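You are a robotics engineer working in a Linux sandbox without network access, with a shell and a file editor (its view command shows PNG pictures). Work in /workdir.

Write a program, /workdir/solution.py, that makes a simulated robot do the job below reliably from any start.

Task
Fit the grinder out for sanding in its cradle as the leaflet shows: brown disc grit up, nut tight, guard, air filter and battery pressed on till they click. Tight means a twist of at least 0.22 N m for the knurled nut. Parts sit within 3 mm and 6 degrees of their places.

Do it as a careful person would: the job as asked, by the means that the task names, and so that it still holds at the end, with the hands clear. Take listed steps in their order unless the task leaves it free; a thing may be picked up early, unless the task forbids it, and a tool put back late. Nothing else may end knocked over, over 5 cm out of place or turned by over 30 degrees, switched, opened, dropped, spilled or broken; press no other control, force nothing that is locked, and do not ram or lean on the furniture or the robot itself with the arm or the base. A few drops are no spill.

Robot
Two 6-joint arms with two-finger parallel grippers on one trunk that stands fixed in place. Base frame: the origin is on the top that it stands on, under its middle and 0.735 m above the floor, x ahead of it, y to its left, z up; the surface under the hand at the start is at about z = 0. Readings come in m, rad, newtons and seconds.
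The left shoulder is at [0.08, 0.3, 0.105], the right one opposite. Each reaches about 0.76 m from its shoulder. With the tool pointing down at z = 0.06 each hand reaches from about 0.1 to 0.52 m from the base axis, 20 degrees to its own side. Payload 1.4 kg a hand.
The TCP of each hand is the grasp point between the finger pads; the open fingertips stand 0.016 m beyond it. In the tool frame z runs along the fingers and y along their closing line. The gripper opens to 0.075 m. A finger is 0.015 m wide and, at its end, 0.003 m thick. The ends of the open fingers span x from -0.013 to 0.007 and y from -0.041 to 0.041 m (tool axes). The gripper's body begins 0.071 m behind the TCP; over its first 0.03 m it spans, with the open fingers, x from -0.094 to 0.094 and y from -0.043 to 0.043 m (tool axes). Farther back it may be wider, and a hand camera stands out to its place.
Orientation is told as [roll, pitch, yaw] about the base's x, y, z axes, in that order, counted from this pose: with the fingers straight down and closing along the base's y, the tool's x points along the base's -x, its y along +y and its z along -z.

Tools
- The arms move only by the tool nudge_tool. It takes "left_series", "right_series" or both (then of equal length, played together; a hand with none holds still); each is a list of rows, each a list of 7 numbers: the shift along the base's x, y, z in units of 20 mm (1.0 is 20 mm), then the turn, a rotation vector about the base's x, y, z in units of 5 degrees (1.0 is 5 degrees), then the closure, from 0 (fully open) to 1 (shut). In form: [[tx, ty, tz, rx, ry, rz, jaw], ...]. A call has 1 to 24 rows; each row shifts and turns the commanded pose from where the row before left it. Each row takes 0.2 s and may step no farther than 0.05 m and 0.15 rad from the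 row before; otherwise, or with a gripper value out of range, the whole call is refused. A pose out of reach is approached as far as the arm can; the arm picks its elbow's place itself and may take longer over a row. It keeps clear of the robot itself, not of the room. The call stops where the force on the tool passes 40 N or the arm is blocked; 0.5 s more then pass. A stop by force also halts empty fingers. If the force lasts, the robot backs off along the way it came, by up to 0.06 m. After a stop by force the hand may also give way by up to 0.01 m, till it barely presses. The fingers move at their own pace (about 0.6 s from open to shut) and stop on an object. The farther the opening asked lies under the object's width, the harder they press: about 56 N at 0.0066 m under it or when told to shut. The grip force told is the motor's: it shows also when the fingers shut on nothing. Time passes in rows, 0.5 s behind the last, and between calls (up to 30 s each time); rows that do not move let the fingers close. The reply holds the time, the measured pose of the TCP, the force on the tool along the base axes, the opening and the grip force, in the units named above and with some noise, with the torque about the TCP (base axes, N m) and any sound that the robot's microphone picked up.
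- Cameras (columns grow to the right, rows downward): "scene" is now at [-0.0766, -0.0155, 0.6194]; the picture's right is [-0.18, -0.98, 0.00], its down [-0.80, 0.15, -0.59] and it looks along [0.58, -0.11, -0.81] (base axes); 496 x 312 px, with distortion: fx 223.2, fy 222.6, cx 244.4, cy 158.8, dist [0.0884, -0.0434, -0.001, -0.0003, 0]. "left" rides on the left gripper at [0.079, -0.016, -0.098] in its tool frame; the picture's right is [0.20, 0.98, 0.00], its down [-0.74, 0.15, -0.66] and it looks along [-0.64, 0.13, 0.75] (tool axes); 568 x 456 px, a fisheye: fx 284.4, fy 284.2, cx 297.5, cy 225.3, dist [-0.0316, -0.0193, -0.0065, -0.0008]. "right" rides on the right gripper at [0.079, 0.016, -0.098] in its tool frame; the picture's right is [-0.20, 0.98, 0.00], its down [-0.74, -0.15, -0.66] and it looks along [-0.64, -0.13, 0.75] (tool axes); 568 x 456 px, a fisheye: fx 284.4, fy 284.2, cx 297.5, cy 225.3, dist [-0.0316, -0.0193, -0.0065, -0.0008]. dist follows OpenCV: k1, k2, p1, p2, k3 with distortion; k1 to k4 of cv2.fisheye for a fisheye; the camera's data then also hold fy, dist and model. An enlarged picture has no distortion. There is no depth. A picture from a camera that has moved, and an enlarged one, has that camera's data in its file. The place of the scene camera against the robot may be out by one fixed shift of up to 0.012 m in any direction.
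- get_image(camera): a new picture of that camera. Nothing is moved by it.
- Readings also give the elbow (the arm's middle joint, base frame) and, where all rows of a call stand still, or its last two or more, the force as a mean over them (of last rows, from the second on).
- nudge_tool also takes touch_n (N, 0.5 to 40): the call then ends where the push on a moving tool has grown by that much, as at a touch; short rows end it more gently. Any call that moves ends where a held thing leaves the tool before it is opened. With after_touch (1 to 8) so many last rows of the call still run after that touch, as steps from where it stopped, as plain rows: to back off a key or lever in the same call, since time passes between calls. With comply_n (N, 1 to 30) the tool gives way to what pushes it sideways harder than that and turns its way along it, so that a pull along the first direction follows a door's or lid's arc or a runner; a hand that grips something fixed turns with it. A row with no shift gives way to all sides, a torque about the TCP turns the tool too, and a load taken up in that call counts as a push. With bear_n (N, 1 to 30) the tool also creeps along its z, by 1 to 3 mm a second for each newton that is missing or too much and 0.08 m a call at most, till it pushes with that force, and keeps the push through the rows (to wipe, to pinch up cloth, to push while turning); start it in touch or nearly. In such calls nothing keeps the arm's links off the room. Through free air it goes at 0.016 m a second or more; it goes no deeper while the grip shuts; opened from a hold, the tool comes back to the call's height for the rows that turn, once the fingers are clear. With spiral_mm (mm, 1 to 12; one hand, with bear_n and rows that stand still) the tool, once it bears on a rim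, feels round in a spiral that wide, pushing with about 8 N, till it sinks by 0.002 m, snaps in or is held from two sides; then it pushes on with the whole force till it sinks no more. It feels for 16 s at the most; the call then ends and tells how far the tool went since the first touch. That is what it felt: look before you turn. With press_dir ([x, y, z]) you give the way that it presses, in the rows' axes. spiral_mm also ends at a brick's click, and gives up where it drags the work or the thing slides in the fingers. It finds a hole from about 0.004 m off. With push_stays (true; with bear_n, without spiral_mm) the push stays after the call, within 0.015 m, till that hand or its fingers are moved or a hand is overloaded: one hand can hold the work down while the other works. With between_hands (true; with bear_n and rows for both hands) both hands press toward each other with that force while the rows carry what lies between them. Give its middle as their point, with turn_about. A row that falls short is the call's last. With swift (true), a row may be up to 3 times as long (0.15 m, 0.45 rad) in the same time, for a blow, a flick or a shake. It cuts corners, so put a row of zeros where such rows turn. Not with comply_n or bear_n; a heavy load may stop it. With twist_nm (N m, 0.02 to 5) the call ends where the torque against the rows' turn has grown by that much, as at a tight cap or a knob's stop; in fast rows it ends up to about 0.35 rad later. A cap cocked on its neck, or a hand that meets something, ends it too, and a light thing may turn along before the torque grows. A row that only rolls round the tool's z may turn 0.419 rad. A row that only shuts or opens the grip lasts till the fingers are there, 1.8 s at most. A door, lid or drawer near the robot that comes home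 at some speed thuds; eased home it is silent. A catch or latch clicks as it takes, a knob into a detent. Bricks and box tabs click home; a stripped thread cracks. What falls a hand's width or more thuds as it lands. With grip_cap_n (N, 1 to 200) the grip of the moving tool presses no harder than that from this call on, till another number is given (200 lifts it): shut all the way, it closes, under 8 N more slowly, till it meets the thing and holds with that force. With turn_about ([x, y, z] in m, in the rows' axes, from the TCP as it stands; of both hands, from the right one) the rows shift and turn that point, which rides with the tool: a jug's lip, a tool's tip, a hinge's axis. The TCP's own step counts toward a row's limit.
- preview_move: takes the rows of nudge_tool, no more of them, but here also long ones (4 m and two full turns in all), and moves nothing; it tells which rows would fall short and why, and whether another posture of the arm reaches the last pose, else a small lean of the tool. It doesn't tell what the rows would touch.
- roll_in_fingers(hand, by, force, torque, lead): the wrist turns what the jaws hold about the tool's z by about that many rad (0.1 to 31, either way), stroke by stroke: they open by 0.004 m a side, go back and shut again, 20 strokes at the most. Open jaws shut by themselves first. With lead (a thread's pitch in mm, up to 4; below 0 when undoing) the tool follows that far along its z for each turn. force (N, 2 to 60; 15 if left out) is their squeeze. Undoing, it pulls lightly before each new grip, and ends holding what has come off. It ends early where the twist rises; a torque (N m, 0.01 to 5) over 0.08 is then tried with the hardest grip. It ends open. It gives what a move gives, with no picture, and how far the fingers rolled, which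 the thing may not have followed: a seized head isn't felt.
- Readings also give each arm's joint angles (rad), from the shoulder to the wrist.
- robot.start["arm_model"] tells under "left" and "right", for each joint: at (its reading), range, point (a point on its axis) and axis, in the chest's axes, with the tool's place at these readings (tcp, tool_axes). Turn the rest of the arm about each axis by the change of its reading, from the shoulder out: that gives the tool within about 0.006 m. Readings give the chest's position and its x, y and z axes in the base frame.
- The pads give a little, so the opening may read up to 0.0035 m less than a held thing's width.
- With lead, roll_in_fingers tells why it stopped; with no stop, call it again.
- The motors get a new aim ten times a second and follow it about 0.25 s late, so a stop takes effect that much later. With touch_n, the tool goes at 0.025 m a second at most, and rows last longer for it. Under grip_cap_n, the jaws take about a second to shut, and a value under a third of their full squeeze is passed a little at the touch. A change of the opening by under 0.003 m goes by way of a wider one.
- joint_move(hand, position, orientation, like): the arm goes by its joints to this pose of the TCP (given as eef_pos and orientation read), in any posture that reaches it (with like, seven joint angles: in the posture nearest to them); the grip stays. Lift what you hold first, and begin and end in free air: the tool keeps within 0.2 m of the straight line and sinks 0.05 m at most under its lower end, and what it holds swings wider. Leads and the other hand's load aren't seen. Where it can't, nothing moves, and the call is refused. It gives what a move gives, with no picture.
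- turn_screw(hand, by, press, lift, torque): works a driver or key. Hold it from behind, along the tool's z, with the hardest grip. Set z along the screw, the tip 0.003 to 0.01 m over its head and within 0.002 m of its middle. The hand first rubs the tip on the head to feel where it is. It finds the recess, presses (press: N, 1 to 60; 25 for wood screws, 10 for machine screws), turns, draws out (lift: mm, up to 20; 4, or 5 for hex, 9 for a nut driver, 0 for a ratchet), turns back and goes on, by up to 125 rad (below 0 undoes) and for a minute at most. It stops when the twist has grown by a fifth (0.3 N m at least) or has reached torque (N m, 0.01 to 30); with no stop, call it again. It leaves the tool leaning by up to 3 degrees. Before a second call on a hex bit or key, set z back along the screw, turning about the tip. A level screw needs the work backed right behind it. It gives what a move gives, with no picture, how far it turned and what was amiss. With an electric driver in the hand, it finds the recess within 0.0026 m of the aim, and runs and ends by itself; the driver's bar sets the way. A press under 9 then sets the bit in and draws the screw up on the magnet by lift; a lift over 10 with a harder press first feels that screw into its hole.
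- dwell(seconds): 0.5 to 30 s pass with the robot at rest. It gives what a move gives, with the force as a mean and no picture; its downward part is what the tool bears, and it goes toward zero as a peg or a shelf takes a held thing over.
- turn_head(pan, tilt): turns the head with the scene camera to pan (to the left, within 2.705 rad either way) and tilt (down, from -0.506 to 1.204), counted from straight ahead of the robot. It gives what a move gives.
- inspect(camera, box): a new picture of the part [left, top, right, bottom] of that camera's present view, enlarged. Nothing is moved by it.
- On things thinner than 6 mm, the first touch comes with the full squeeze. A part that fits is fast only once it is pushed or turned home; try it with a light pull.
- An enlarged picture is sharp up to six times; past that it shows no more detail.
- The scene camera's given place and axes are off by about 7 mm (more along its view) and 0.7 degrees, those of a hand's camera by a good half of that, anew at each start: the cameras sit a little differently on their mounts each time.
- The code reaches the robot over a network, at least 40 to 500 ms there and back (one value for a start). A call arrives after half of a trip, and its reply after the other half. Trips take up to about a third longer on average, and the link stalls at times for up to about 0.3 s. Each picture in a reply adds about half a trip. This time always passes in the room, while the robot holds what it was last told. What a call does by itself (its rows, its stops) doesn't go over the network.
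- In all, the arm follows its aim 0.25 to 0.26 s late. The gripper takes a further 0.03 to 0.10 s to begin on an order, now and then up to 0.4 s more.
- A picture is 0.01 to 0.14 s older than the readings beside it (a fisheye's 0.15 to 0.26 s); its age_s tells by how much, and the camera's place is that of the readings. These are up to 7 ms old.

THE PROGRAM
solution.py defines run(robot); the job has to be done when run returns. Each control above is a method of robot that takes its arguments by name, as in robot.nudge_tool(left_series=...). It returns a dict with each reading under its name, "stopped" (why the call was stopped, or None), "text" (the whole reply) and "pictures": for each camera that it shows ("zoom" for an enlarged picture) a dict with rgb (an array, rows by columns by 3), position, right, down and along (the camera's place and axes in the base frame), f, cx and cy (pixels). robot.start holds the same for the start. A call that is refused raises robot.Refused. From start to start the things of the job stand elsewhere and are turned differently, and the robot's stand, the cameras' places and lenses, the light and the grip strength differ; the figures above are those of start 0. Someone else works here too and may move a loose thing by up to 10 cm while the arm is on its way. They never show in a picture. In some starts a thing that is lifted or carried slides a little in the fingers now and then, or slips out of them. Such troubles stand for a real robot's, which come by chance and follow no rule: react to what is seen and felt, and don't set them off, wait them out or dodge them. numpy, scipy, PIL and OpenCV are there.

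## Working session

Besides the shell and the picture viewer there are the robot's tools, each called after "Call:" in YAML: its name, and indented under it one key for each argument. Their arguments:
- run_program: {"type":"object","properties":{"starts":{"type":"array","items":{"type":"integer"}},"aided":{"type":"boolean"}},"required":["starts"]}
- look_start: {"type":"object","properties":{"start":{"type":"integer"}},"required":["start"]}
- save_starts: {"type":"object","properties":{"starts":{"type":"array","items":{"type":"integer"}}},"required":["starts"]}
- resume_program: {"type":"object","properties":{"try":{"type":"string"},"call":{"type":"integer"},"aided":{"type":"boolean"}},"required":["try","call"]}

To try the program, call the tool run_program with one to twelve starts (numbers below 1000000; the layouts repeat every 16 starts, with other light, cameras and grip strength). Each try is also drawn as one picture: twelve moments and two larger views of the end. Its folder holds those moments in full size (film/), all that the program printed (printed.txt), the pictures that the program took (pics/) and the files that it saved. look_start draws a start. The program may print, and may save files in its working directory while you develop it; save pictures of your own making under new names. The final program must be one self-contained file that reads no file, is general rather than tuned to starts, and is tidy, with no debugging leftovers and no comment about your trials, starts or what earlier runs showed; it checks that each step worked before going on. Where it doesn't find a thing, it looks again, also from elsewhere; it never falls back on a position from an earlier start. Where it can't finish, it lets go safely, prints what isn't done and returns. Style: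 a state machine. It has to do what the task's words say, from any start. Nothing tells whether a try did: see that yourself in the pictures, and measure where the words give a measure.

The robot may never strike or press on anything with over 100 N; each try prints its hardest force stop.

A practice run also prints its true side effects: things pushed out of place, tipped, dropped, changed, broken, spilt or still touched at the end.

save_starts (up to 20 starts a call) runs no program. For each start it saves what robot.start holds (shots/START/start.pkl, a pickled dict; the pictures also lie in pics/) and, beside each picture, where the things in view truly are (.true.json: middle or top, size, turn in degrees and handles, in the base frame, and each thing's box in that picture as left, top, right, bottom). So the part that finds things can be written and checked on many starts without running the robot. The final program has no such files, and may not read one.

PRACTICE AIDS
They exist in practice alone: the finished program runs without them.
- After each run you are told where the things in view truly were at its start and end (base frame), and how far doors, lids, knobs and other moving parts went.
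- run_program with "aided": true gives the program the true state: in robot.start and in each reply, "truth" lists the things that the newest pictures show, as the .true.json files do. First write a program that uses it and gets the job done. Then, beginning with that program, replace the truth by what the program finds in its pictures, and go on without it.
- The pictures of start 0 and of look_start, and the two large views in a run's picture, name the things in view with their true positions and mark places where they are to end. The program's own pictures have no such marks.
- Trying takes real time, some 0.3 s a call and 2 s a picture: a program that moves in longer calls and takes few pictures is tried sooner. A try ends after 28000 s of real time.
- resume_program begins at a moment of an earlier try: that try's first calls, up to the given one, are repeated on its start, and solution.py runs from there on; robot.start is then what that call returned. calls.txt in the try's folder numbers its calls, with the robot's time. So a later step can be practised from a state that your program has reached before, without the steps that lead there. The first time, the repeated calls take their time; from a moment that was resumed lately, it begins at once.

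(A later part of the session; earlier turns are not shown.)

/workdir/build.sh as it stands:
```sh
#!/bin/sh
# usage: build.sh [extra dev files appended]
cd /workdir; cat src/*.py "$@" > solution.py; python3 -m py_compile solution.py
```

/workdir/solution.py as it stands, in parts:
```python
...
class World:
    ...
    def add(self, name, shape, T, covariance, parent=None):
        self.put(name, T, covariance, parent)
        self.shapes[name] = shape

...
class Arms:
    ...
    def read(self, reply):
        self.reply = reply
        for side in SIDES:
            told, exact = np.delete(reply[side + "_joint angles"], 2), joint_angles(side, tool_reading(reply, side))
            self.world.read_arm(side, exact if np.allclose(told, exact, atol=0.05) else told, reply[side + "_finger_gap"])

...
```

```bash
cd /workdir && cat src/00_geometry.py src/60_arms.py
```

```text
"""Fits a cordless grinder out for sanding: guard, flange, pad, disc, nut, air filter, battery.

Edge models of the parts are laid on the camera pictures; a Kalman filter turns these fits into the poses of
the parts and the errors of arms and cameras. A state machine (class Job) fetches and fits one part after another.
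"""
import copy
from contextlib import suppress
from dataclasses import dataclass, replace
from functools import lru_cache
from itertools import product

import cv2
import numpy as np
from scipy.spatial import ConvexHull
from scipy.spatial.transform import Rotation

# ---------------------------------------------------------------------------------------------------------------------
# Geometry. A pose is a 4 x 4 matrix, a twist a shift followed by a rotation vector.
# ---------------------------------------------------------------------------------------------------------------------

MM = 0.001
DEG = np.pi / 180
EX, EY, EZ = np.eye(3)
norm = np.linalg.norm


def unit(v):
    v = np.asarray(v, float)
    return v / (norm(v, axis=-1, keepdims=True) + 1e-12)


def wrap(angle):
    return (angle + np.pi) % (2 * np.pi) - np.pi


def shift(x=0.0, y=0.0, z=0.0):
    T = np.eye(4)
    T[:3, 3] = x, y, z
    return T


def turn(axis, angle):
    """The turn about the x, y or z axis (0, 1, 2); an array of angles gives an array of poses."""
    i, j = (axis + 1) % 3, (axis + 2) % 3
    T = np.zeros(np.shape(angle) + (4, 4))
    T[..., 3, 3] = T[..., axis, axis] = 1
    T[..., i, i] = T[..., j, j] = np.cos(angle)
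    T[..., j, i] = np.sin(angle)
    T[..., i, j] = -np.sin(angle)
    return T


def pose(position, rotation):
    T = shift(*position)
    T[:3, :3] = rotation
    return T


def inverse(T):
    return pose(-T[:3, :3].T @ T[:3, 3], T[:3, :3].T)


def carry(T, X):
    """The points X as moved by the pose, or by each of the poses, T."""
    return X @ np.swapaxes(T[..., :3, :3], -1, -2) + T[..., None, :3, 3]


def from_twist(x):
    return pose(x[:3], Rotation.from_rotvec(x[3:]).as_matrix())


def to_twist(T):
    return np.r_[T[:3, 3], Rotation.from_matrix(T[:3, :3]).as_rotvec()]


def adjoint(T):
    R = T[:3, :3]
    return np.block([[R, np.cross(T[:3, 3], R.T).T], [np.zeros((3, 3)), R]])


def between(A, B, share):
    """The pose that lies this share of the straight way from A to B."""
    return A @ from_twist(share * to_twist(inverse(A) @ B))


def yaw_of(T):
    return np.arctan2(T[1, 0], T[0, 0])


def lean_of(T):
    return np.arccos(np.clip(T[2, 2], -1, 1))


def circle(count, first=0.0, last=360.0):
    """Level unit vectors, evenly spread between two angles in degrees."""
    a = (first + (np.arange(count) + 0.5) / count * (last - first)) * DEG
    return np.stack([np.cos(a), np.sin(a), 0 * a], 1)


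# ---------------------------------------------------------------------------------------------------------------------
# Moving the arms
# ---------------------------------------------------------------------------------------------------------------------

STIFFNESS = np.array([60, 60, 60, 30, 8, 8])
LEAST_MOTION = np.array([8, 10, 12, 16, 16, 20]) * 1e-3
MOST_SAG = np.array([15, 30, 35, 35, 40, 30]) * 1e-3
SWINGING, BRISK, STEADY, SLOW = 0.045, 0.035, 0.012, 0.004
MOST_MISS, MOST_FRICTION = 0.05, 20


class Setback(Exception):
    """A step did not go as planned."""


def friction(q):
    """By how much each joint trails its aim as it goes; the shoulder does so the more, the more it bears."""
    return np.array([7, max(9, 16 + 19 * np.sin(q[1])), 17.5, 17.5, 14.5, 13.5]) * 1e-3


def yielding(side, q, point):
    """By how much the joints' aims have to lead for each newton that is to push down through a point."""
    return -np.r_[EZ, np.cross(point, EZ)] @ joint_twists(side, q) / STIFFNESS


class Arms:
    """Each joint trails its aim by its friction, against its way of going, and by a sag that is measured on the go."""

    def __init__(self, robot, world):
        self.robot, self.world = robot, world
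        self.read(robot.start)
        self.aim = {side: tool_reading(robot.start, side) for side in SIDES}
        self.opening = dict(world.gap)
        self.going = {side: np.zeros(6) for side in SIDES}
        self.sag = {side: np.zeros(6) for side in SIDES}
        self.clicks, self.strayed = 0, set()

    def read(self, reply):
        self.reply = reply
        for side in SIDES:
            told, exact = np.delete(reply[side + "_joint angles"], 2), joint_angles(side, tool_reading(reply, side))
            self.world.read_arm(side, exact if np.allclose(told, exact, atol=0.05) else told, reply[side + "_finger_gap"])

    def row(self, side, aim, opening):
        turned = Rotation.from_matrix(aim[:3, :3] @ self.aim[side][:3, :3].T).as_rotvec()
        moved, self.aim[side] = aim[:3, 3] - self.aim[side][:3, 3], aim
        self.opening[side] = opening
        return [*map(float, moved / 0.02), *map(float, turned / (5 * DEG)), float(np.clip(1 - opening / FULL_GAP, 0, 1))]

    def play(self, side, aims, openings=None, **options):
        """Sends the aims as rows; tells why the call was stopped, if it was."""
        openings = np.broadcast_to(self.opening[side] if openings is None else openings, len(aims))
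        for first in range(0, len(aims), 24):
            before, rows = self.aim[side], [self.row(side, *pair) for pair in list(zip(aims, openings))[first:first + 24]]
            try:
                self.read(self.robot.nudge_tool(**{side + "_series": rows}, **options))
            except self.robot.Refused as refusal:
                self.aim[side] = before
                raise Setback(f"a move was refused ({refusal})") from refusal
            self.clicks += any(sound in self.reply["text"] for sound in ("click", "snap"))
            if self.reply["stopped"] or "out of reach" in self.reply["text"]:
                self.aim[side], self.going[side] = tool_reading(self.reply, side), np.zeros(6)
                self.strayed.add(side)
                if self.reply["stopped"] or first + 24 < len(aims):
                    return self.reply["stopped"] or "out of reach"
        return None

    def aims_for(self, side, points, pace, push=0.0):
        """Aims that lead the arm along a true joint path, easing in and out, while the tool pushes down."""
        path = dense(np.asarray(points), 0.002) - self.world.joint_error(side)
        tools = tool_pose(side, path)
        turned = Rotation.from_matrix(tools[1:, :3, :3] @ np.swapaxes(tools[:-1, :3, :3], 1, 2)).magnitude()
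        rows = np.maximum(norm(np.diff(path, axis=0) * JOINT_REACH, axis=1) / pace, turned / min(3 * pace + 0.005, 0.135))
        rows = np.r_[0, np.cumsum(np.maximum(rows, norm(np.diff(tools[:, :3, 3], axis=0), axis=1) / pace))]
        count = int(np.ceil(rows[-1])) + 2
        speeds = np.minimum(1, np.minimum((np.arange(count) + 1) / 2, (count - np.arange(count)) / 3))
        marks = np.cumsum(speeds) / speeds.sum() * rows[-1]
        aims, turning_point = [], path[0]
        for q in np.array([np.interp(marks, rows, joint) for joint in path.T]).T:
            moves = np.abs(q - turning_point) > 0.0015
            self.going[side] = np.where(moves, np.sign(q - turning_point), self.going[side])
            turning_point = np.where(moves, q, turning_point)
            lead = self.sag[side] + friction(q) * self.going[side] + push * yielding(side, q, tool_pose(side, q)[:3, 3])
            aim = tool_pose(side, np.clip(q + lead, JOINT_LOW + 0.01, JOINT_HIGH - 0.01))
            last = aims[-1] if aims else self.aim[side]
            step = to_twist(inverse(last) @ aim)
            parts = int(max(norm(step[:3]) / 0.047, norm(step[3:]) / 0.143)) + 1
            aims += [between(last, aim, (k + 1) / parts) for k in range(parts)]
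        return aims

    def measure_sag(self, side, weights):
        q = self.world.joints[side]
        sag = joint_angles(side, self.aim[side]) - q - friction(q) * self.going[side]
        change = weights * np.abs(self.going[side]) * np.nan_to_num(sag - self.sag[side])
        self.sag[side] = np.clip(self.sag[side] + change, -MOST_SAG, MOST_SAG)

    def follow(self, side, points, pace=BRISK, opening=None, free=True, push=0.0, **options):
        """Follows a true joint path from where the arm is. After a free move the sag is measured anew,
        unless the arm has been held up: then it goes back the way it came."""
        if not np.isfinite(points).all():
            raise Setback("a pose is out of reach")
        points = np.array([self.world.true_joints(side), *points])
        aims = self.aims_for(side, points, pace, push)
        stopped = self.play(side, aims, opening, **options)
        if stopped or not free:
            return stopped
        misses = (self.world.pose(side) - tool_pose(side, points[-1]), tool_reading(self.reply, side) - self.aim[side])
        if min(norm(miss[:3, 3]) for miss in misses) > MOST_MISS or norm(self.reply[side + "_force"]) > MOST_FRICTION:
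            if side not in self.strayed:
                self.play(side, self.aims_for(side, points[:-14:-1], STEADY))
            raise Setback("the arm met something")
        self.measure_sag(side, np.ptp(points, axis=0) > 0.6 * LEAST_MOTION)
        return None

    def straight(self, side, start, goal):
        """The true joint path along the straight way between two tool poses."""
        step = to_twist(inverse(start) @ goal)
        count = int(max(norm(step[:3]) / 0.01, norm(step[3:]) / 0.05)) + 1
        return joint_angles(side, np.array([between(start, goal, (k + 1) / count) for k in range(count)]))

    def glide(self, side, goal, pace=STEADY, **options):
        return self.follow(side, self.straight(side, self.world.pose(side), goal), pace, **options)

    def run_up(self, side, goal, way):
        """The joint angles from which every joint has a definite way to go as the tool comes along this vector."""
        end = joint_angles(side, goal)
        motion = end - joint_angles(side, shift(*-way) @ goal)
        direction = np.where(np.abs(motion) > 0.002, np.sign(motion), np.where(self.going[side] < 0, -1, 1))
        return end - direction * np.maximum(np.abs(motion), LEAST_MOTION)

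    def settle(self, side, goal, way=-0.008 * EZ):
        """Comes to a pose exactly. Friction bars small corrections, so it backs off and comes in again."""
        start, end = self.run_up(side, goal, way), joint_angles(side, goal)
        before = self.world.true_joints(side)
        aims = self.aims_for(side, [before, start], STEADY) + self.aims_for(side, [start, end], SLOW)
        if self.play(side, aims) or norm((tool_reading(self.reply, side) - self.aim[side])[:3, 3]) > MOST_MISS:
            raise Setback("the hand was stopped")
        self.measure_sag(side, 0.7)

    def home_in(self, side, goal, way=-0.008 * EZ):
        for tolerance in (0.002, 0.002, 0.003, 0.0045):
            self.settle(side, goal, way)
            if norm((self.world.pose(side) - goal)[:3, 3]) < tolerance:
                return
        raise Setback("the hand does not get to its place")

    def renew_aim(self, side):
        """A stop leaves the robot with an aim that is not known exactly; in free air, this gives it a known one.
        An arm that has got into an odd posture is parked."""
        if side in self.strayed:
            q = self.world.joints[side]
            q = q if np.allclose(joint_angles(side, tool_pose(side, q)), q, atol=0.01) else PARK
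            aim = tool_pose(side, q)
            angles = Rotation.from_matrix((aim @ FINGERS_DOWN)[:3, :3]).as_euler("xyz")
            with suppress(self.robot.Refused):
                self.read(self.robot.joint_move(hand=side, position=aim[:3, 3].tolist(), orientation=angles.tolist(), like=np.insert(q, 2, 0).tolist()))
                self.aim[side], self.going[side] = aim, np.zeros(6)
                self.strayed.remove(side)

    def bear(self, side, aim, point, forces):
        """From an aim on, pushes down through a point with one of the forces in each row."""
        leads = np.outer(forces, yielding(side, self.world.true_joints(side), point))
        return self.play(side, tool_pose(side, joint_angles(side, aim) + leads))

    def jaws(self, side, opening, **options):
        return self.play(side, [self.aim[side]], opening, **options)
```

```bash
cd /workdir && cat src/70_eyes.py
```

```text
# ---------------------------------------------------------------------------------------------------------------------
# Looking
# ---------------------------------------------------------------------------------------------------------------------

CELL = 0.006
TABLE = np.stack(np.meshgrid(np.arange(0.0, 0.66, CELL), np.arange(-0.72, 0.66, CELL), [0.0], indexing="ij"), -1)[:, :, 0]
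ARM_PLATES = (TABLE[..., 0] < 0.11) & (np.abs(np.abs(TABLE[..., 1]) - 0.3) < 0.11)
BENCH = ~ARM_PLATES & (TABLE[..., 0] < 0.62)
WORK_AREA = BENCH & (np.abs(TABLE[..., 0] - 0.32) < 0.26) & (np.abs(TABLE[..., 1] + 0.05) < 0.6)
STAND_TOP = 0.06
LEAFLET_WIDTH = 0.44
FAIR_GUESS, FAIR_FIND, SURE_FIND = 0.78, 0.83, 0.95
TILE = np.array([180, 113])


@dataclass
class Kind:
    shape: Shape
    level: float = 0.0
    symmetry: int = 1
    most_lean: float = 180

    @property
    def yaws(self):
        return np.arange(0, 360 / self.symmetry, 10) * DEG if self.symmetry else np.zeros(1)

    @property
    def attitudes(self):
        """Turns that cover all the ways in which it may have come to rest after a fall."""
        if not self.symmetry:
            return np.array([turn(2, yaw) @ turn(1, lean) @ turn(2, -yaw) for lean in np.arange(0, self.most_lean + 1, 18) * DEG
                             for yaw in np.linspace(0, 2 * np.pi, 1 + int(19 * np.sin(lean)), endpoint=False)])
        ups = [up for up in lattice(*[(-1, 0, 1)] * 3) if 0 < np.abs(up).sum() < 3 and (self.symmetry == 1 or up[:2] >= (0, 0))]
        return np.array([turn(2, yaw) @ turn(1, -np.arccos(unit(up)[2])) @ turn(2, -np.arctan2(up[1], up[0]))
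                         for up in ups for yaw in np.arange(0, 360, 15) * DEG])


# In the order in which they are sought: what is found masks the places that it hides. Symmetry 0 means round.
KINDS = {
    "grinder": Kind(grinder_shape()),
    "pad": Kind(pad_shape(), STAND_TOP, 0),
    "blue disc": Kind(disc_shape("blue"), STAND_TOP, 0),
    "disc": Kind(disc_shape("brown"), STAND_TOP, 0),
    "battery": Kind(battery_shape()),
    "guard": Kind(guard_shape()),
    "filter": Kind(filter_shape(), symmetry=2),
    "nut": Kind(nut_shape(), symmetry=0),
    "flange": Kind(flange_shape(), symmetry=0, most_lean=90),
}


@dataclass
class Guess:
    """A pose that a fallen part may have, by one picture that was taken from the place eye."""
    rating: float
    pose: np.ndarray
    covariance: np.ndarray
    points: np.ndarray
    eye: np.ndarray = None

    @property
    def middle(self):
        return self.points.mean(0)


def peaks_of(share, shape):
    """The points of the table at which a share stands out, the most marked first."""
    share = share - cv2.GaussianBlur(share, (0, 0), 1.2 * min(shape.reach, 0.06) / CELL)
    peaks = np.argwhere((share == cv2.dilate(share, np.ones((7, 7)))) & (share > 0.1))
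    return [TABLE[i, j] for i, j in sorted(peaks, key=lambda peak: -share[tuple(peak)])]


class Eyes:
    def __init__(self, robot, world):
        self.robot, self.world = robot, world
        self.lens, self.random = {}, np.random.default_rng(0)
        self.unseen, self.lost_at, self.refuted = WORK_AREA.copy(), {}, []

    def mount_hand_camera(self, side, reply):
        """Takes the camera's given place on the hand and corrects it by a picture of the fingers."""
        data = reply["pictures"][side]
        self.lens[side] = Picture(side, data)
        mount = inverse(tool_reading(reply, side)) @ camera_pose(data)
        self.world.put(side + " camera", mount, spread((2.5, 2.5, 6), 0.3), side)
        self.world.observe(self.lens[side], side)

    def mount_scene_camera(self):
        self.robot.turn_head(pan=0.0, tilt=0.95)
        data = self.robot.get_image(camera="scene")["pictures"]["scene"]
        self.lens["scene"] = Picture("scene", data)
        self.world.put("scene camera", camera_pose(data), spread((6, 6, 12), 0.6))

    def whole(self, camera):
        return Picture(camera, self.robot.get_image(camera=camera)["pictures"][camera])

    def enlarged(self, camera, box):
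        return Picture(camera, self.robot.inspect(camera=camera, box=[int(v) for v in box])["pictures"]["zoom"])

    def close_up(self, camera, points):
        """A picture of these points of the room, enlarged where that can be done."""
        lens, X = self.lens[camera], carry(inverse(self.world.eye(camera)), points)
        u = lens.project(X[lens.shows(X)])
        if len(u) < 0.3 * len(X):
            return self.whole(camera)
        middle, half = (u.min(0) + u.max(0)) / 2, np.ptp(u, axis=0) / 2
        if camera == "scene":
            half = max(*((half + 5) / lens.size), 1 / 12) * lens.size
            return self.enlarged(camera, np.r_[np.maximum(middle - half, 0), np.minimum(middle + half, lens.size)])
        half = max(half.max() + 14, 48)
        corners = np.clip(middle + half * np.array(lattice((-1, 1), (-1, 1))), 0, lens.size)
        if norm(corners - lens.centre, axis=1).max() > 0.97 * lens.focal[0]:
            return self.whole(camera)
        return self.enlarged(camera, np.r_[corners[0], corners[-1]])

    def points_of(self, name):
        return carry(self.world.pose(name), self.world.shapes[name].skin)

    def share_in_view(self, camera, points, but=()):
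        view = self.world.eye(camera)
        X = carry(inverse(view), points)
        return np.mean(self.lens[camera].shows(X) & ~self.world.hider(view, but, camera)(X))

    def in_view(self, picture, points, but=()):
        view = self.world.eye(picture.camera)
        X = carry(inverse(view), points.reshape(-1, 3))
        shown = picture.shows(X)
        shown[shown] = ~self.world.hider(view, but, picture.camera)(X[shown])
        if picture.camera in SIDES:
            shown &= X[:, 1] < 0.25 * X[:, 2]
        return X.reshape(points.shape), shown.reshape(points.shape[:-1])

    def scene_survey(self, cells):
        """A sharp picture of those of these cells of the table that are now in the scene camera's view."""
        lens = self.lens["scene"]
        X, shown = self.in_view(lens, TABLE[cells])
        if shown.sum() < 60:
            return None
        u = lens.project(X[shown])
        low, high = np.maximum(u.min(0) - (15, 35), 0), np.minimum(u.max(0) + 15, lens.size)
        counts = np.maximum(1, np.ceil((high - low - 8) / (TILE - 8))).astype(int)
        corners = [np.minimum(corner, lens.size - TILE)
                   for corner in product(*(np.linspace(a, b, n) for a, b, n in zip(low, high - TILE, counts)))]
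        wanted = [corner for corner in corners if ((u > corner) & (u < corner + TILE + 15)).all(1).sum() > 10]
        return Picture.joined([self.enlarged("scene", np.r_[corner, corner + TILE]) for corner in wanted or corners])

    def as_if(self, side, joints):
        """These eyes in a world in which the arm has other joint angles."""
        twin = copy.copy(self)
        twin.world = self.world.copy()
        twin.world.joints[side] = joints - self.world.joint_error(side)
        return twin

    def viewpoints(self, planner, points, sides, former=None):
        """Sides and new arm postures from which a hand's camera shows these points, the most telling first.
        A view tells the less, the nearer its direction is to that from a former place."""
        cells, views = points[::len(points) // 200 + 1], []
        for side, target in product(sides, cells[::len(cells) // 6 + 1]):
            headings = np.arange(0, 360, 30) + self.random.uniform(0, 30)
            tools = np.array([shift(*target) @ pointing(heading * DEG, tilt * DEG) @ shift(0.02, 0, -back)
                              for heading in headings for tilt, back in ((10, 0.15), (25, 0.18), (40, 0.21))])
            Q = joint_angles(side, tools)
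            Q = Q[np.abs(Q - self.world.true_joints(side)).max(1) > 0.3]
            for q in Q[planner.clearance(side, Q, FULL_GAP, planner.obstacles()) > 0.02]:
                twin = self.as_if(side, q)
                X, shown = twin.in_view(self.lens[side], cells)
                apart = 1 if former is None else norm(unit(former - target) - unit(twin.world.eye(side)[:3, 3] - target))
                views.append(((shown & self.sharp(self.lens[side], X)).mean() * min(0.3 + apart, 1), side, q))
        return [(side, q) for share, side, q in sorted(views, key=lambda view: -view[0]) if share > 0]

    @staticmethod
    def sharp(picture, X):
        return norm(X, axis=-1) < 0.0016 * picture.focal[0]

    def colours_of(self, picture):
        X, shown = self.in_view(picture, TABLE[::3, ::3])
        return picture.colour_layers(X[shown]) if shown.any() else None

    def search(self, picture, names):
        """Looks for these things all over the picture and adds those that it finds to the world."""
        colours = self.colours_of(picture)
        if not colours:
            return
        if "leaflet" not in self.world.shapes and picture.camera == "scene":
            self.find_leaflet(picture, colours["white"])
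        for name in names:
            self.find(picture, colours, name)
        self.mark_seen(picture)

    def mark_seen(self, picture):
        X, shown = self.in_view(picture, TABLE + 0.006 * EZ)
        self.unseen &= cv2.erode((shown & self.sharp(picture, X)).astype(np.uint8), np.ones((3, 3))) == 0
        self.drop_taken_cells()

    def lose(self, name):
        """The thing is not where it was thought to be: its surroundings count as unseen again."""
        self.lost_at[name] = self.world.pose(name)[:2, 3]
        self.unseen = WORK_AREA & (norm(TABLE[..., :2] - self.lost_at[name], axis=2) < 0.13)
        self.world.forget(name)

    def refute(self, name):
        self.refuted.append((name, self.world.pose(name)))
        self.lose(name)

    def doubt(self, name, T):
        """By how much a pose is marked down for those like it that have been refuted."""
        return 0.08 * sum(name == thing and norm((T - R)[:3, 3]) < 0.025 and T[:3, 2] @ R[:3, 2] > 0.8 for thing, R in self.refuted)

    def drop_taken_cells(self):
        """No part can have its middle right next to another thing's foot."""
        for name, shape in self.world.shapes.items():
            cells = carry(inverse(self.world.pose(name)), TABLE[self.unseen] + 0.005 * EZ)
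            self.unseen[self.unseen] = shape.distance(cells, 0.02) > 0.012

    def find_leaflet(self, picture, white):
        """Its foot is the near edge of the large white patches at the back of the table."""
        X, shown = self.in_view(picture, TABLE)
        mask = (picture.value_at(white, picture.project(X)) > 0.5) & shown & (TABLE[..., 0] > 0.4)
        _, labels, sizes, _ = cv2.connectedComponentsWithStats(mask.astype(np.uint8))
        mask &= sizes[labels, cv2.CC_STAT_AREA] > 80
        columns = np.flatnonzero(mask.any(0))
        if len(columns) < 30:
            return
        edge = TABLE[mask.argmax(0)[columns], columns]
        yaw = min(np.arange(-20, 21) * DEG, key=lambda a: np.median(
            np.abs((depth := edge @ turn(2, a)[:3, 0]) - np.percentile(depth, 30))))
        depth, across = (edge @ turn(2, yaw)[:3, :2]).T
        front = np.percentile(depth, 30)
        across = across[np.abs(depth - front) < 0.03]
        foot = turn(2, yaw) @ shift(front - CELL, (across.min() + across.max()) / 2)
        width = LEAFLET_WIDTH + abs(LEAFLET_WIDTH - np.ptp(across))
        self.world.add("leaflet", leaflet_shape(width / MM + 15), foot, spread(0.1, 0.1))

    def spots(self, picture, colours, kind):
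        """The places at which the thing's colour patches, at its best yaw, stand out most."""
        shares = np.ones((len(kind.yaws), *TABLE.shape[:2]), np.float32)
        patches = [(colour, points) for colour, points, facing in kind.shape.patches if facing[2] > 0 or not facing.any()]
        for (colour, points), where_hidden in zip(patches, (0, 0.25, 0.25)):
            share, heights = np.zeros_like(shares), (points[:, 2] / 0.015).round()
            for points_there in (points[heights == height] for height in set(heights)):
                X, shown = self.in_view(picture, TABLE + (kind.level + points_there[:, 2].mean()) * EZ)
                layer = np.where(shown & BENCH, picture.value_at(colours[colour], picture.project(X)), where_hidden)
                layer = np.pad(cv2.GaussianBlur(layer, (0, 0), 0.7), 40)
                for k, yaw in enumerate(kind.yaws):
                    for i, j in 40 + (carry(turn(2, yaw), points_there)[:, :2] / CELL).round().astype(int):
                        share[k] += layer[i:i + len(TABLE), j:j + TABLE.shape[1]] / len(points)
            shares *= (share + 0.05) ** (1 / len(patches))
        return peaks_of(shares.max(0), kind.shape)[:4 if kind.symmetry else 15]

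    def spots_on_plates(self, name):
        """On the grey plates under the arms no colour stands out, so all their places near a lost thing are tried."""
        spots = TABLE[::4, ::4][ARM_PLATES[::4, ::4]]
        return list(spots[norm(spots[:, :2] - self.lost_at.get(name, np.inf), axis=1) < 0.12])

    def blots(self, picture, colours, shape):
        """The points of the table behind patches of a shape's colours that no known thing accounts for."""
        share = np.zeros(TABLE.shape[:2], np.float32)
        for colour in {patch[0] for patch in shape.patches}:
            unlike = [name for name, known in self.world.shapes.items()
                      if name != "leaflet" and all(patch[0] != colour for patch in known.patches)]
            X, shown = self.in_view(picture, TABLE, unlike)
            share = np.maximum(share, picture.value_at(colours[colour], picture.project(X)) * (shown & BENCH))
        return peaks_of(cv2.GaussianBlur(share, (0, 0), 0.35 * shape.reach / CELL), shape)[:4 if shape.reach > 0.04 else 8]

    @staticmethod
    def colour_shares(picture, colours, shape, T, hidden, steps):
        """For each colour patch that faces the camera, with the shape at pose T in its frame, and each shift: the share that shows."""
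        shares = []
        for colour, patch in shape.patches_toward(inverse(T)[:3, 3]):
            patch = patch[~hidden(carry(T, patch))]
            X = carry(T, patch + steps[:, None])
            shares.append(picture.value_at(colours[colour], picture.project(X)).sum(1) / max(1, len(patch)))
        return np.array(shares or [0 * steps[:, 0]])

    def lays(self, picture, colours, shape, poses, reach):
        """Shifts each of the poses across the table to where it best explains colours and edges; returns the best."""
        view = self.world.eye(picture.camera)
        hidden = self.world.hider(view, own=picture.camera)
        grid = np.array(lattice(*[np.linspace(-reach, reach, 15)] * 2, [0.0]))
        scores, poses = np.zeros(len(poses)), np.array(poses)
        for k, T in enumerate(poses):
            u, normals, rates = picture.edges_of(shape, inverse(view) @ T, hidden, most=120)
            if len(u) < 25:
                continue
            blur, steps = 2.5 if reach / 7 * norm(rates[:, :, :2], axis=1).mean() < 5 else 4.0, grid @ T[:3, :3]
            edges = picture.edge_match(u + np.einsum("nai,ki->kna", rates[:, :, :3], steps), normals, blur)
            shares = self.colour_shares(picture, colours, shape, inverse(view) @ T, hidden, steps)
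            score = np.where(shares[0] > 0.3, edges + 0.3 * shares[0] + 0.15 * shares[1:].sum(0), 0)
            scores[k], poses[k] = score.max(), T @ shift(*steps[score.argmax()])
        alike = np.einsum("aij,bij->ab", poses[:, :3, :3], poses[:, :3, :3]) > 1 + 2 * np.cos(25 * DEG)
        peaks = (scores >= (alike * scores).max(1)) & (scores > 0.75 * scores.max())
        return [(scores[k], poses[k]) for k in np.argsort(-scores) if peaks[k]]

    def rate(self, world, picture, colours, name):
        """Fits a thing of that world to the picture and tells how well it fits; zero if it does not."""
        shape, fit = world.shapes[name], world.observe(picture, name)
        T = world.relative(name, picture.camera + " camera")[0]
        whole = picture.edges_of(shape, T, lambda X: np.zeros(len(X), bool))[0]
        hidden = world.hider(world.eye(picture.camera), (name,), picture.camera)
        shares = self.colour_shares(picture, colours, shape, T, hidden, np.zeros((1, 3)))[:, 0]
        if fit.quality < GOOD_FIT or fit.count < max(30, 0.45 * len(whole)) or shares[0] < 0.3:
            return 0.0
        return fit.quality + 0.3 * shares.mean()

    def rate_fallen(self, world, picture, colours, name):
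        """Like rate. It speaks against a pose if the part's colour goes on past its outline, if it leans or lies
        far from where the part was lost, and if it has been refuted."""
        rating = self.rate(world, picture, colours, name)
        if not rating:
            return 0.0
        shape, T, seen = world.shapes[name], world.pose(name), world.relative(name, picture.camera + " camera")[0]
        outline = cv2.convexHull(picture.project(carry(seen, shape.skin)).astype(np.float32))[:, 0]
        colour = colours[shape.patches_toward(inverse(seen)[:3, 3])[0][0]]
        overflow = np.mean(picture.value_at(colour, 1.25 * outline - 0.25 * outline.mean(0)) ** 3)
        oddness = 0 if lean_of(T) < 12 * DEG else 0.04 if np.abs(T[2, 2 * shape.is_round:3]).max() > 0.98 else 0.07
        strayed = max(0, norm(T[:2, 3] - self.lost_at.get(name, T[:2, 3])) - 0.2)
        return rating - 0.5 * overflow - oddness - 0.25 * strayed - self.doubt(name, T)

    def on_stand(self, name):
        """The guess that the part lies on its stand, if it has one."""
        if name + " stand" not in self.world.shapes:
            return []
        T = self.world.pose(name + " stand") @ shift(z=STAND_TOP)
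        return [Guess(SURE_FIND, T, spread(2, 1.5), carry(T, KINDS[name].shape.skin))]

    def fallen_poses(self, camera, kind, spot):
        """Sets of poses on the line of sight to a spot: on the table, and on the first thing that this line meets."""
        eye, shape = self.world.eye(camera)[:3, 3], kind.shape
        line = spot + np.outer(np.arange(0, 0.18, 0.004), (eye - spot) / eye[2])
        met = line[room_at(line, self.world.placed()) < 0, 2]
        turns = kind.attitudes @ shift(*-shape.middle)
        heights = -carry(turns, shape.skin)[..., 2].min(1)
        return [[shift(*spot + (eye - spot) / eye[2] * max(height, ground + heights.min())) @ T for T, height in zip(turns, heights)]
                for ground in {0.0, *met[met > 0.02][-1:]}]

    def guesses(self, picture, colours, name):
        kind, guesses = KINDS[name], []
        spots = self.blots(picture, colours, kind.shape) + self.spots_on_plates(name)[::3]
        lays = [lay for spot in spots for poses in self.fallen_poses(picture.camera, kind, spot)
                for lay in self.lays(picture, colours, kind.shape, poses, 0.021)[:8]]
        for _, T in sorted(lays, key=lambda lay: -lay[0])[:16]:
            world = self.world.copy()
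            for turns in (14, 6):
                world.put_guessed(picture.camera, name, kind.shape, T, turns)
                rating, T = self.rate_fallen(world, picture, colours, name), world.pose(name)
            if rating > FAIR_GUESS:
                covariance = world.covariance[world.slot[name], world.slot[name]]
                guesses.append(Guess(rating, T, covariance, carry(T, kind.shape.skin), world.eye(picture.camera)[:3, 3]))
        return sorted(guesses, key=lambda guess: -guess.rating)

    def confirm(self, picture, colours, name, guesses):
        """Adds the part to the world if one of the guesses from another picture fits this one too; tells whether one does."""
        shape, others = KINDS[name].shape, self.world.placed()

        def rated(world, guess):
            world.add(name, shape, guess.pose, 2 * guess.covariance + spread(1, 1))
            rating, skin = self.rate_fallen(world, picture, colours, name), carry(world.pose(name), shape.skin)
            from_touch = abs(min(room_at(skin, others).min(), skin[:, 2].min()))
            return rating - 15 * max(0, from_touch - 0.005)

        ratings = [rated(self.world.copy(), guess) for guess in guesses]
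        if max(ratings, default=0) > FAIR_GUESS:
            rated(self.world, max(zip(ratings, guesses), key=lambda pair: 2 * pair[0] + pair[1].rating)[1])
            self.world.rest_if_flat(name)
        return name in self.world.shapes

    def find(self, picture, colours, name):
        world, kind, best = self.world, KINDS[name], (0.0, None)
        world.forget(name)
        for spot in self.spots(picture, colours, kind) + self.spots_on_plates(name):
            if best[0] < SURE_FIND:
                for _, T in self.lays(picture, colours, kind.shape, shift(*spot[:2], kind.level) @ turn(2, kind.yaws), 0.014)[:3]:
                    twin = world.copy()
                    twin.put_seen(picture.camera, name, kind.shape, T)
                    best = max(best, (self.rate(twin, picture, colours, name) - self.doubt(name, T), T), key=lambda pair: pair[0])
        if best[0] < FAIR_FIND:
            return
        world.put_seen(picture.camera, name, kind.shape, best[1])
        world.observe(picture, name)
        if name == "grinder":
            world.loosen(name, spread((0, 0, 0.2), (0.7, 0.2, 0)))
            world.add("cradle", cradle_shape(), np.eye(4), spread((6, 1.5, 0.3), (0.5, 0.3, 0.6)), name)
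            world.observe(picture, "cradle")
            world.attach("cradle", None)
        elif kind.level:
            world.add(name + " stand", stand_shape(), shift(z=-kind.level), spread((1, 1, 0.1), 0.1), name)
            world.attach(name + " stand", None)
```

```bash
cd /workdir && ./build.sh && awk 'length>140{print FILENAME": "FNR": "length}' src/*.py; awk 'length>120' solution.py | wc -l; python3 -m pyflakes solution.py 2>&1 | head; python3 - <<'E'
import ast,re,collections
src=open('/workdir/solution.py').read(); t=ast.parse(src)
names=set()
for n in ast.walk(t):
    if isinstance(n,(ast.FunctionDef,ast.ClassDef)): names.add(n.name)
for n in t.body:
    if isinstance(n,ast.Assign):
        for x in n.targets:
            for y in ast.walk(x):
                if isinstance(y,ast.Name): names.add(y.id)
for n in ast.walk(t):
    if isinstance(n,ast.Attribute) and isinstance(n.ctx,ast.Store): names.add(n.attr)
words=collections.Counter(re.findall(r'\w+',src))
print([n for n in names if words[n]<2])
for f in ast.walk(t):
    if isinstance(f,ast.FunctionDef):
        st={n.id for n in ast.walk(f) if isinstance(n,ast.Name) and isinstance(n.ctx,ast.Store)}|{a.arg for a in f.args.args}
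        ld={n.id for n in ast.walk(f) if isinstance(n,ast.Name) and isinstance(n.ctx,ast.Load)}
        if st-ld-{'_','self'}: print(f.name,st-ld-{'_','self'})
E
grep -n "print(\|open(\|time\." solution.py; grep -n "#" solution.py | grep -v "# ---"
```

```text
src/60_arms.py: 156: 152
src/80_parts.py: 128: 148
src/80_parts.py: 329: 147
src/90_job.py: 155: 143
src/90_job.py: 207: 148
src/90_job.py: 363: 144
src/90_job.py: 624: 142
79
python3.13: No module named pyflakes
[]
2137:        print(f"Setback: {setback}.")
2731:        print("The grinder is fitted out for sanding.")
2742:        print("Not done: " + ", ".join(part.title for name, part in PARTS.items() if name in self.to_do) + ".")
18:# Geometry. A pose is a 4 x 4 matrix, a twist a shift followed by a rotation vector.
101:# The arms' kinematics
182:# Shapes: edges for the cameras, convex solids for occlusion and clearance. The builders' measures are in mm.
510:# Balls (x, y, z, radius) that cover the links, by the index of their frames.
559:# Pictures, and fitting shapes to them
562:# Middle and spread of each colour against the table's, in log(red / green), log(blue / green) and log(brightness).
741:            # Neighbouring samples share their errors, so a whole fit counts only as a few independent ones.
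749:# What is known about the room: a Kalman filter over the things' poses and the errors of the arms and cameras
970:# Clearance and routes. Joint angles here are the true ones.
1159:# Moving the arms
1327:# Looking
1363:# In the order in which they are sought: what is found masks the places that it hides. Symmetry 0 means round.
1715:# The parts: how they can be held, where they belong, and the choice among the holds
2097:# The job
2100:# How far a thing may have been shifted since it was last seen, from the least on.
2158:    # Getting about and looking
2279:    # The part in the hand
2397:    # The nut on the spindle
2429:    # The states
```

```bash
cd /workdir && cat src/40_world.py; sed -n 285,314p src/90_job.py
```

```text
# ---------------------------------------------------------------------------------------------------------------------
# What is known about the room: a Kalman filter over the things' poses and the errors of the arms and cameras
# ---------------------------------------------------------------------------------------------------------------------

JOINT_OFFSET = np.array([19, 10, 10, 36, 26, 50]) * 1e-3
JOINT_SLACK = np.array([3.0, 2.0, 2.0, 3.5, 3.5, 3.5]) * 1e-3
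FAIR_FIT, GOOD_FIT, SURE_FIT = 0.42, 0.55, 0.74


def spread(shifts, turns):
    """The covariance of a twist, from its deviations in mm and in degrees."""
    return np.diag(np.r_[np.broadcast_to(shifts, 3) * MM, np.broadcast_to(turns, 3) * DEG] ** 2)


class World:
    """Each unknown is a pose against its parent, or a set of six joint errors. The hands are frames too."""

    def __init__(self):
        self.value, self.parent, self.slot, self.shapes = {}, {}, {}, {}
        self.covariance = np.zeros((0, 0))
        self.joints, self.gap = {}, {}
        for side in SIDES:
            self.put(side + " offset", np.zeros(6), np.diag(JOINT_OFFSET ** 2))
            self.put(side + " slack", np.zeros(6), np.diag(JOINT_SLACK ** 2))

    def copy(self):
        twin = copy.copy(self)
        twin.__dict__ = {name: value.copy() for name, value in vars(self).items()}
        return twin

    def put(self, name, value, covariance, parent=None):
        if name not in self.slot:
            self.slot[name] = slice(len(self.covariance), len(self.covariance) + 6)
            self.covariance = np.pad(self.covariance, (0, 6))
        k = self.slot[name]
        self.value[name], self.parent[name] = value, parent
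        self.covariance[k, :] = self.covariance[:, k] = 0
        self.covariance[k, k] = covariance

    def add(self, name, shape, T, covariance, parent=None):
        self.put(name, T, covariance, parent)
        self.shapes[name] = shape

    def put_seen(self, camera, name, shape, T):
        """Adds a thing that lies at rest where the camera shows it; its place shares the camera's error."""
        self.add(name, shape, inverse(self.eye(camera)) @ T, spread((8, 8, 20), 5), camera + " camera")
        self.attach(name, None)
        self.rest(name, T)

    def put_guessed(self, camera, name, shape, T, turns):
        """Adds a thing that may lie or lean anyhow; one picture tells little about its distance."""
        ray, about_middle = unit(carry(inverse(T), self.eye(camera)[None, :3, 3])[0] - shape.middle), adjoint(shift(*shape.middle))
        covariance = spread(3, turns) + np.pad(np.outer(ray, ray) * 0.025 ** 2, (0, 3))
        self.add(name, shape, T, about_middle @ covariance @ about_middle.T)

    def rest(self, name, T):
        """Takes in that the thing has the height and the lean of pose T."""
        now, H = self.relative(name, None)
        H = np.kron(np.eye(2), now[:3, :3]) @ H
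        flat = np.diag(np.r_[0, 0, 1 / (0.2 * MM), 1 / (0.15 * DEG), 1 / (0.15 * DEG), 0] ** 2)
        lean = np.cross(now[:3, :3] @ T[2, :3], EZ)
        self.update(H, flat, flat @ np.r_[T[:3, 3] - now[:3, 3], lean])

    def rest_if_flat(self, name):
        """The same for a thing that seems to lie with one of its sides on the table."""
        T = self.pose(name)
        up = T[:3, :3] @ T[2, :3].round()
        flat = T @ from_twist(np.r_[0, 0, 0, np.cross(up, EZ) @ T[:3, :3]])
        lowest = carry(flat, np.vstack(self.shapes[name].solids))[:, 2].min()
        if norm(up - EZ) < (0.07 if self.shapes[name].reach < 0.04 else 0.045) and lowest < 0.006:
            self.rest(name, shift(z=-lowest) @ flat)

    def placed(self, but=()):
        """The shapes and poses of the things that do not ride in a hand."""
        return [(shape, self.pose(name)) for name, shape in self.shapes.items() if name not in but and self.parent[name] not in SIDES]

    def held_by(self, side):
        return next((name for name in self.shapes if self.parent[name] == side), None)

    def forget(self, name):
        self.shapes.pop(name, None)

    def loosen(self, name, covariance):
        self.covariance[self.slot[name], self.slot[name]] += covariance

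    def read_arm(self, side, joints, gap):
        """Takes new readings; the slack in the joints is drawn anew the farther they have gone."""
        moved = np.abs(joints - self.joints.get(side, joints))
        keep, k = np.exp(-moved.sum() / 1.5 - np.minimum(moved, 0.01) * 20), self.slot[side + " slack"]
        self.value[side + " slack"] = self.value[side + " slack"] * keep
        self.covariance[k, :] *= keep[:, None]
        self.covariance[:, k] *= keep
        self.covariance[k, k] += np.diag((1 - keep ** 2) * JOINT_SLACK ** 2)
        self.joints[side], self.gap[side] = joints, gap

    def joint_error(self, side):
        return self.value[side + " offset"] + self.value[side + " slack"]

    def true_joints(self, side):
        return self.joints[side] + self.joint_error(side)

    def frame(self, name):
        """A frame's pose, and the rates of its twist about the base frame's origin by all unknowns."""
        J = np.zeros((6, len(self.covariance)))
        if name is None:
            return np.eye(4), J
        if name in SIDES:
            q = self.true_joints(name)
            J[:, self.slot[name + " offset"]] = J[:, self.slot[name + " slack"]] = joint_twists(name, q)
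            return tool_pose(name, q), J
        T, J = self.frame(self.parent[name])
        T = T @ self.value[name]
        J[:, self.slot[name]] = adjoint(T)
        return T, J

    def pose(self, name):
        return self.frame(name)[0]

    def relative(self, name, base):
        """The pose of one frame in another, and the rates of its own twist."""
        (T, J), (B, K) = self.frame(name), self.frame(base)
        return inverse(B) @ T, adjoint(inverse(T)) @ (J - K)

    def attach(self, name, parent):
        """From now on the thing moves with this parent."""
        T, H = self.relative(name, parent)
        change = np.eye(len(self.covariance))
        change[self.slot[name]] = H
        self.value[name], self.parent[name], self.covariance = T, parent, change @ self.covariance @ change.T

    def update(self, H, information, pull):
        gain = self.covariance @ H.T @ np.linalg.inv(np.eye(6) + information @ H @ self.covariance @ H.T)
        step = gain @ pull
        self.covariance -= gain @ information @ H @ self.covariance
        self.covariance = (self.covariance + self.covariance.T) / 2
        for name, k in self.slot.items():
            value = self.value[name]
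            self.value[name] = value + step[k] if value.ndim == 1 else value @ from_twist(step[k])

    def shape(self, name):
        return hand_shape(round(self.gap[name] / MM * 5) / 5) if name in SIDES else self.shapes[name]

    def balls(self, side):
        """The balls that cover an arm and its camera."""
        camera = hand_balls(side, 0)[-8:]
        return np.vstack([arm_balls(side, self.true_joints(side)), np.c_[carry(self.pose(side), camera[:, :3]), camera[:, 3]]])

    def hider(self, view, but=(), own=None):
        """A test for points in the frame of a camera at pose view: which are hidden by the things or the robot."""
        frames = [(self.shape(name), inverse(self.pose(name)) @ view)
                  for name in (*SIDES, *self.shapes) if name not in but]
        balls = np.vstack([self.balls(side) for side in SIDES if side != own])
        centres, radii = carry(inverse(view), balls[:, :3]), balls[:, 3]

        def hidden(X):
            along = unit(X) @ centres.T
            crossed = ((centres ** 2).sum(1) - along ** 2 < radii ** 2) & (along > 0) & (along < norm(X, axis=1)[:, None])
            result = crossed.any(1)
            for shape, T in frames:
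                result[~result] = shape.hides(T[:3, 3], carry(T, X[~result]))
            return result

        return hidden

    def eye(self, camera):
        return self.pose(camera + " camera")

    def fit(self, picture, name):
        T, H = self.relative(name, picture.camera + " camera")
        hidden = self.hider(self.eye(picture.camera), (name,), picture.camera)
        return fit_edges(picture, self.shape(name), T, H @ self.covariance @ H.T + spread(0.05, 0.02), hidden), H

    def take_bearings(self, picture, names, seed):
        """Where a camera's pose is vague, several things together tell it more surely than one."""
        camera, edges = picture.camera + " camera", []
        for name in names:
            T, hidden = self.relative(name, camera)[0], self.hider(self.pose(camera), (name,), picture.camera)
            u, normals, rates = picture.edges_of(self.shapes[name], T, hidden)
            edges.append((u, normals, -rates @ adjoint(inverse(T))))
        u, normals, rates = map(np.concatenate, zip(*edges))
        H = self.relative(camera, names[0])[1]
        if len(u) > 60 and pixel_spread(rates, H @ self.covariance @ H.T) > 4:
            J = np.einsum("na,nai->ni", normals, rates)
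            information = 0.4 * J.T @ J / len(u)
            self.update(H, information, information @ rough_fit(picture, u, normals, rates, H @ self.covariance @ H.T, seed))

    def observe_all(self, picture, names):
        """Learns from several standing things, if on the whole they fit the picture; tells whether they do."""
        for seed in range(3):
            twin = self.copy()
            twin.take_bearings(picture, names, seed)
            fits = [twin.observe(picture, name, GOOD_FIT) for name in names]
            if sum(fit.count for fit in fits if fit.quality >= GOOD_FIT) > 0.5 * sum(fit.count for fit in fits):
                self.__dict__ = vars(twin)
                return True
        return False

    def observe(self, picture, name, needed=FAIR_FIT):
        """Fits one thing, or a hand's fingers, to the picture and learns from that if the fit is good enough."""
        fit, H = self.fit(picture, name)
        if fit.quality >= needed:
            self.update(H, fit.information, fit.pull)
        return fit

    def track(self, picture, name, upsets, needed=FAIR_FIT):
        """Like observe, for a thing that may have been shifted; upsets are covariances, from the least on."""
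        fits = []
        for upset in upsets:
            twin = self.copy()
            twin.loosen(name, upset)
            fits.append(twin.fit(picture, name))
            if fits[0][0].quality > SURE_FIT:
                break
        best = max(fit.quality for fit, _ in fits)
        (fit, H), upset = next(pair for pair in zip(fits, upsets) if pair[0][0].quality >= best - 0.04)
        if fit.quality >= needed:
            self.loosen(name, upset)
            self.update(H, fit.information, fit.pull)
        return fit


        world.put(name, self.part.at(height) @ self.spin, spread(0.3, 0.5), "grinder")
        if world.track(self.look_at_grinder(camera), name, ON_SEAT).quality < FAIR_FIT:
            return None
        off = inverse(self.part.at(height) @ self.spin) @ self.on_grinder()
        return norm(off[:3, 3]) < 0.003 and lean_of(off) < 6 * DEG

    def check_seat(self, height):
        self.world.value[self.name] = self.part.at(height) @ self.spin
        self.park()
        sits = self.is_on_seat("scene", height)
        if not sits and self.look_from_near(self.eyes.points_of(self.name)):
            sits = self.is_on_seat(self.side, height)
        if sits is None:
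            self.eyes.lose(self.name)
        if not sits:
            raise Setback(f"the {self.part.title} does not sit in its place")

    # The nut on the spindle

    def tools_at_nut(self, above=0.0):
        return self.world.pose("grinder") @ shift(z=NUT_GRIP_HEIGHT + above) @ self.stroke

    def is_threaded(self):
        """Looks whether the nut stands straight on the spindle, and as high as its turns should have left it."""
        height = max(self.part.release - NUT_PITCH * self.turns, self.part.seat[2])
        if self.is_on_seat(self.side, height) is None:
            self.eyes.lose("nut")
            raise Setback("the nut is not on the spindle")
        straight = lean_of(self.on_grinder()) < 2.5 * DEG and norm(self.off_seat()[:2]) < 0.0012
        return self.caught or (straight and self.height() > height - 0.004)
```

```bash
cd /workdir && ls runs | cut -d_ -f1 | uniq -c | tail -22 | tr '\n' ' '; echo; for d in runs/040_* runs/043_* runs/044_*; do s=$(grep -h "Setback\|Not done" $d/printed.txt | sed 's/Setback: //' | cut -c1-60 | uniq | head -4 | tr '\n' ' '); [ -n "$s" ] && echo "$(basename $d): $s"; done
```

```text
      1 023       1 024       1 025       1 026       1 027       1 028       1 029       1 030       1 031       1 032       2 033       8 034      12 035      12 036      12 037      12 038      12 039      12 040       1 041      12 042      12 043      12 044 
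040_start120: the knurled nut cannot be gripped where it lies. no clear way was found. 
040_start124: the steel flange is no longer where it was. the knurled nut is not in the hand. 
040_start125: the steel flange is no longer where it was. 
040_start126: the steel flange has less room than it seemed. 
040_start127: the air filter is no longer where it was. 
040_start128: the knurled nut is no longer where it was. 
040_start129: the guard is no longer where it was. 
040_start130: the guard is not in the hand. the arm was stopped on its way. the arm met something. Not done: guard, steel flange, backing pad, brown disc, knur 
040_start131: the steel flange is no longer where it was. the steel flange has less room than it seemed. the knurled nut is no longer where it was. 
043_start146: the steel flange is not in the hand. the flange was not found. the knurled nut is not in the hand. 
043_start147: the steel flange is no longer where it was. the steel flange has less room than it seemed. the steel flange cannot be gripped where it lies. Not done: steel flange, backing pad, brown disc, knurled nut 
043_start150: the steel flange is no longer where it was. the flange was not found. 
043_start152: the air filter is no longer where it was. 
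043_start153: the steel flange cannot be gripped where it lies. the flange was not found. 
043_start154: the knurled nut has less room than it seemed. 
043_start156: the knurled nut does not go on. 
044_start147: the steel flange has less room than it seemed. 
044_start158: the steel flange is no longer where it was. the knurled nut is not in the hand. the battery is not in the hand. 
044_start160: the backing pad is not in the hand. the backing pad cannot be gripped where it lies. Not done: backing pad, brown disc, knurled nut, air filter,  
044_start163: the steel flange has less room than it seemed. 
044_start165: the guard is no longer where it was. 
```

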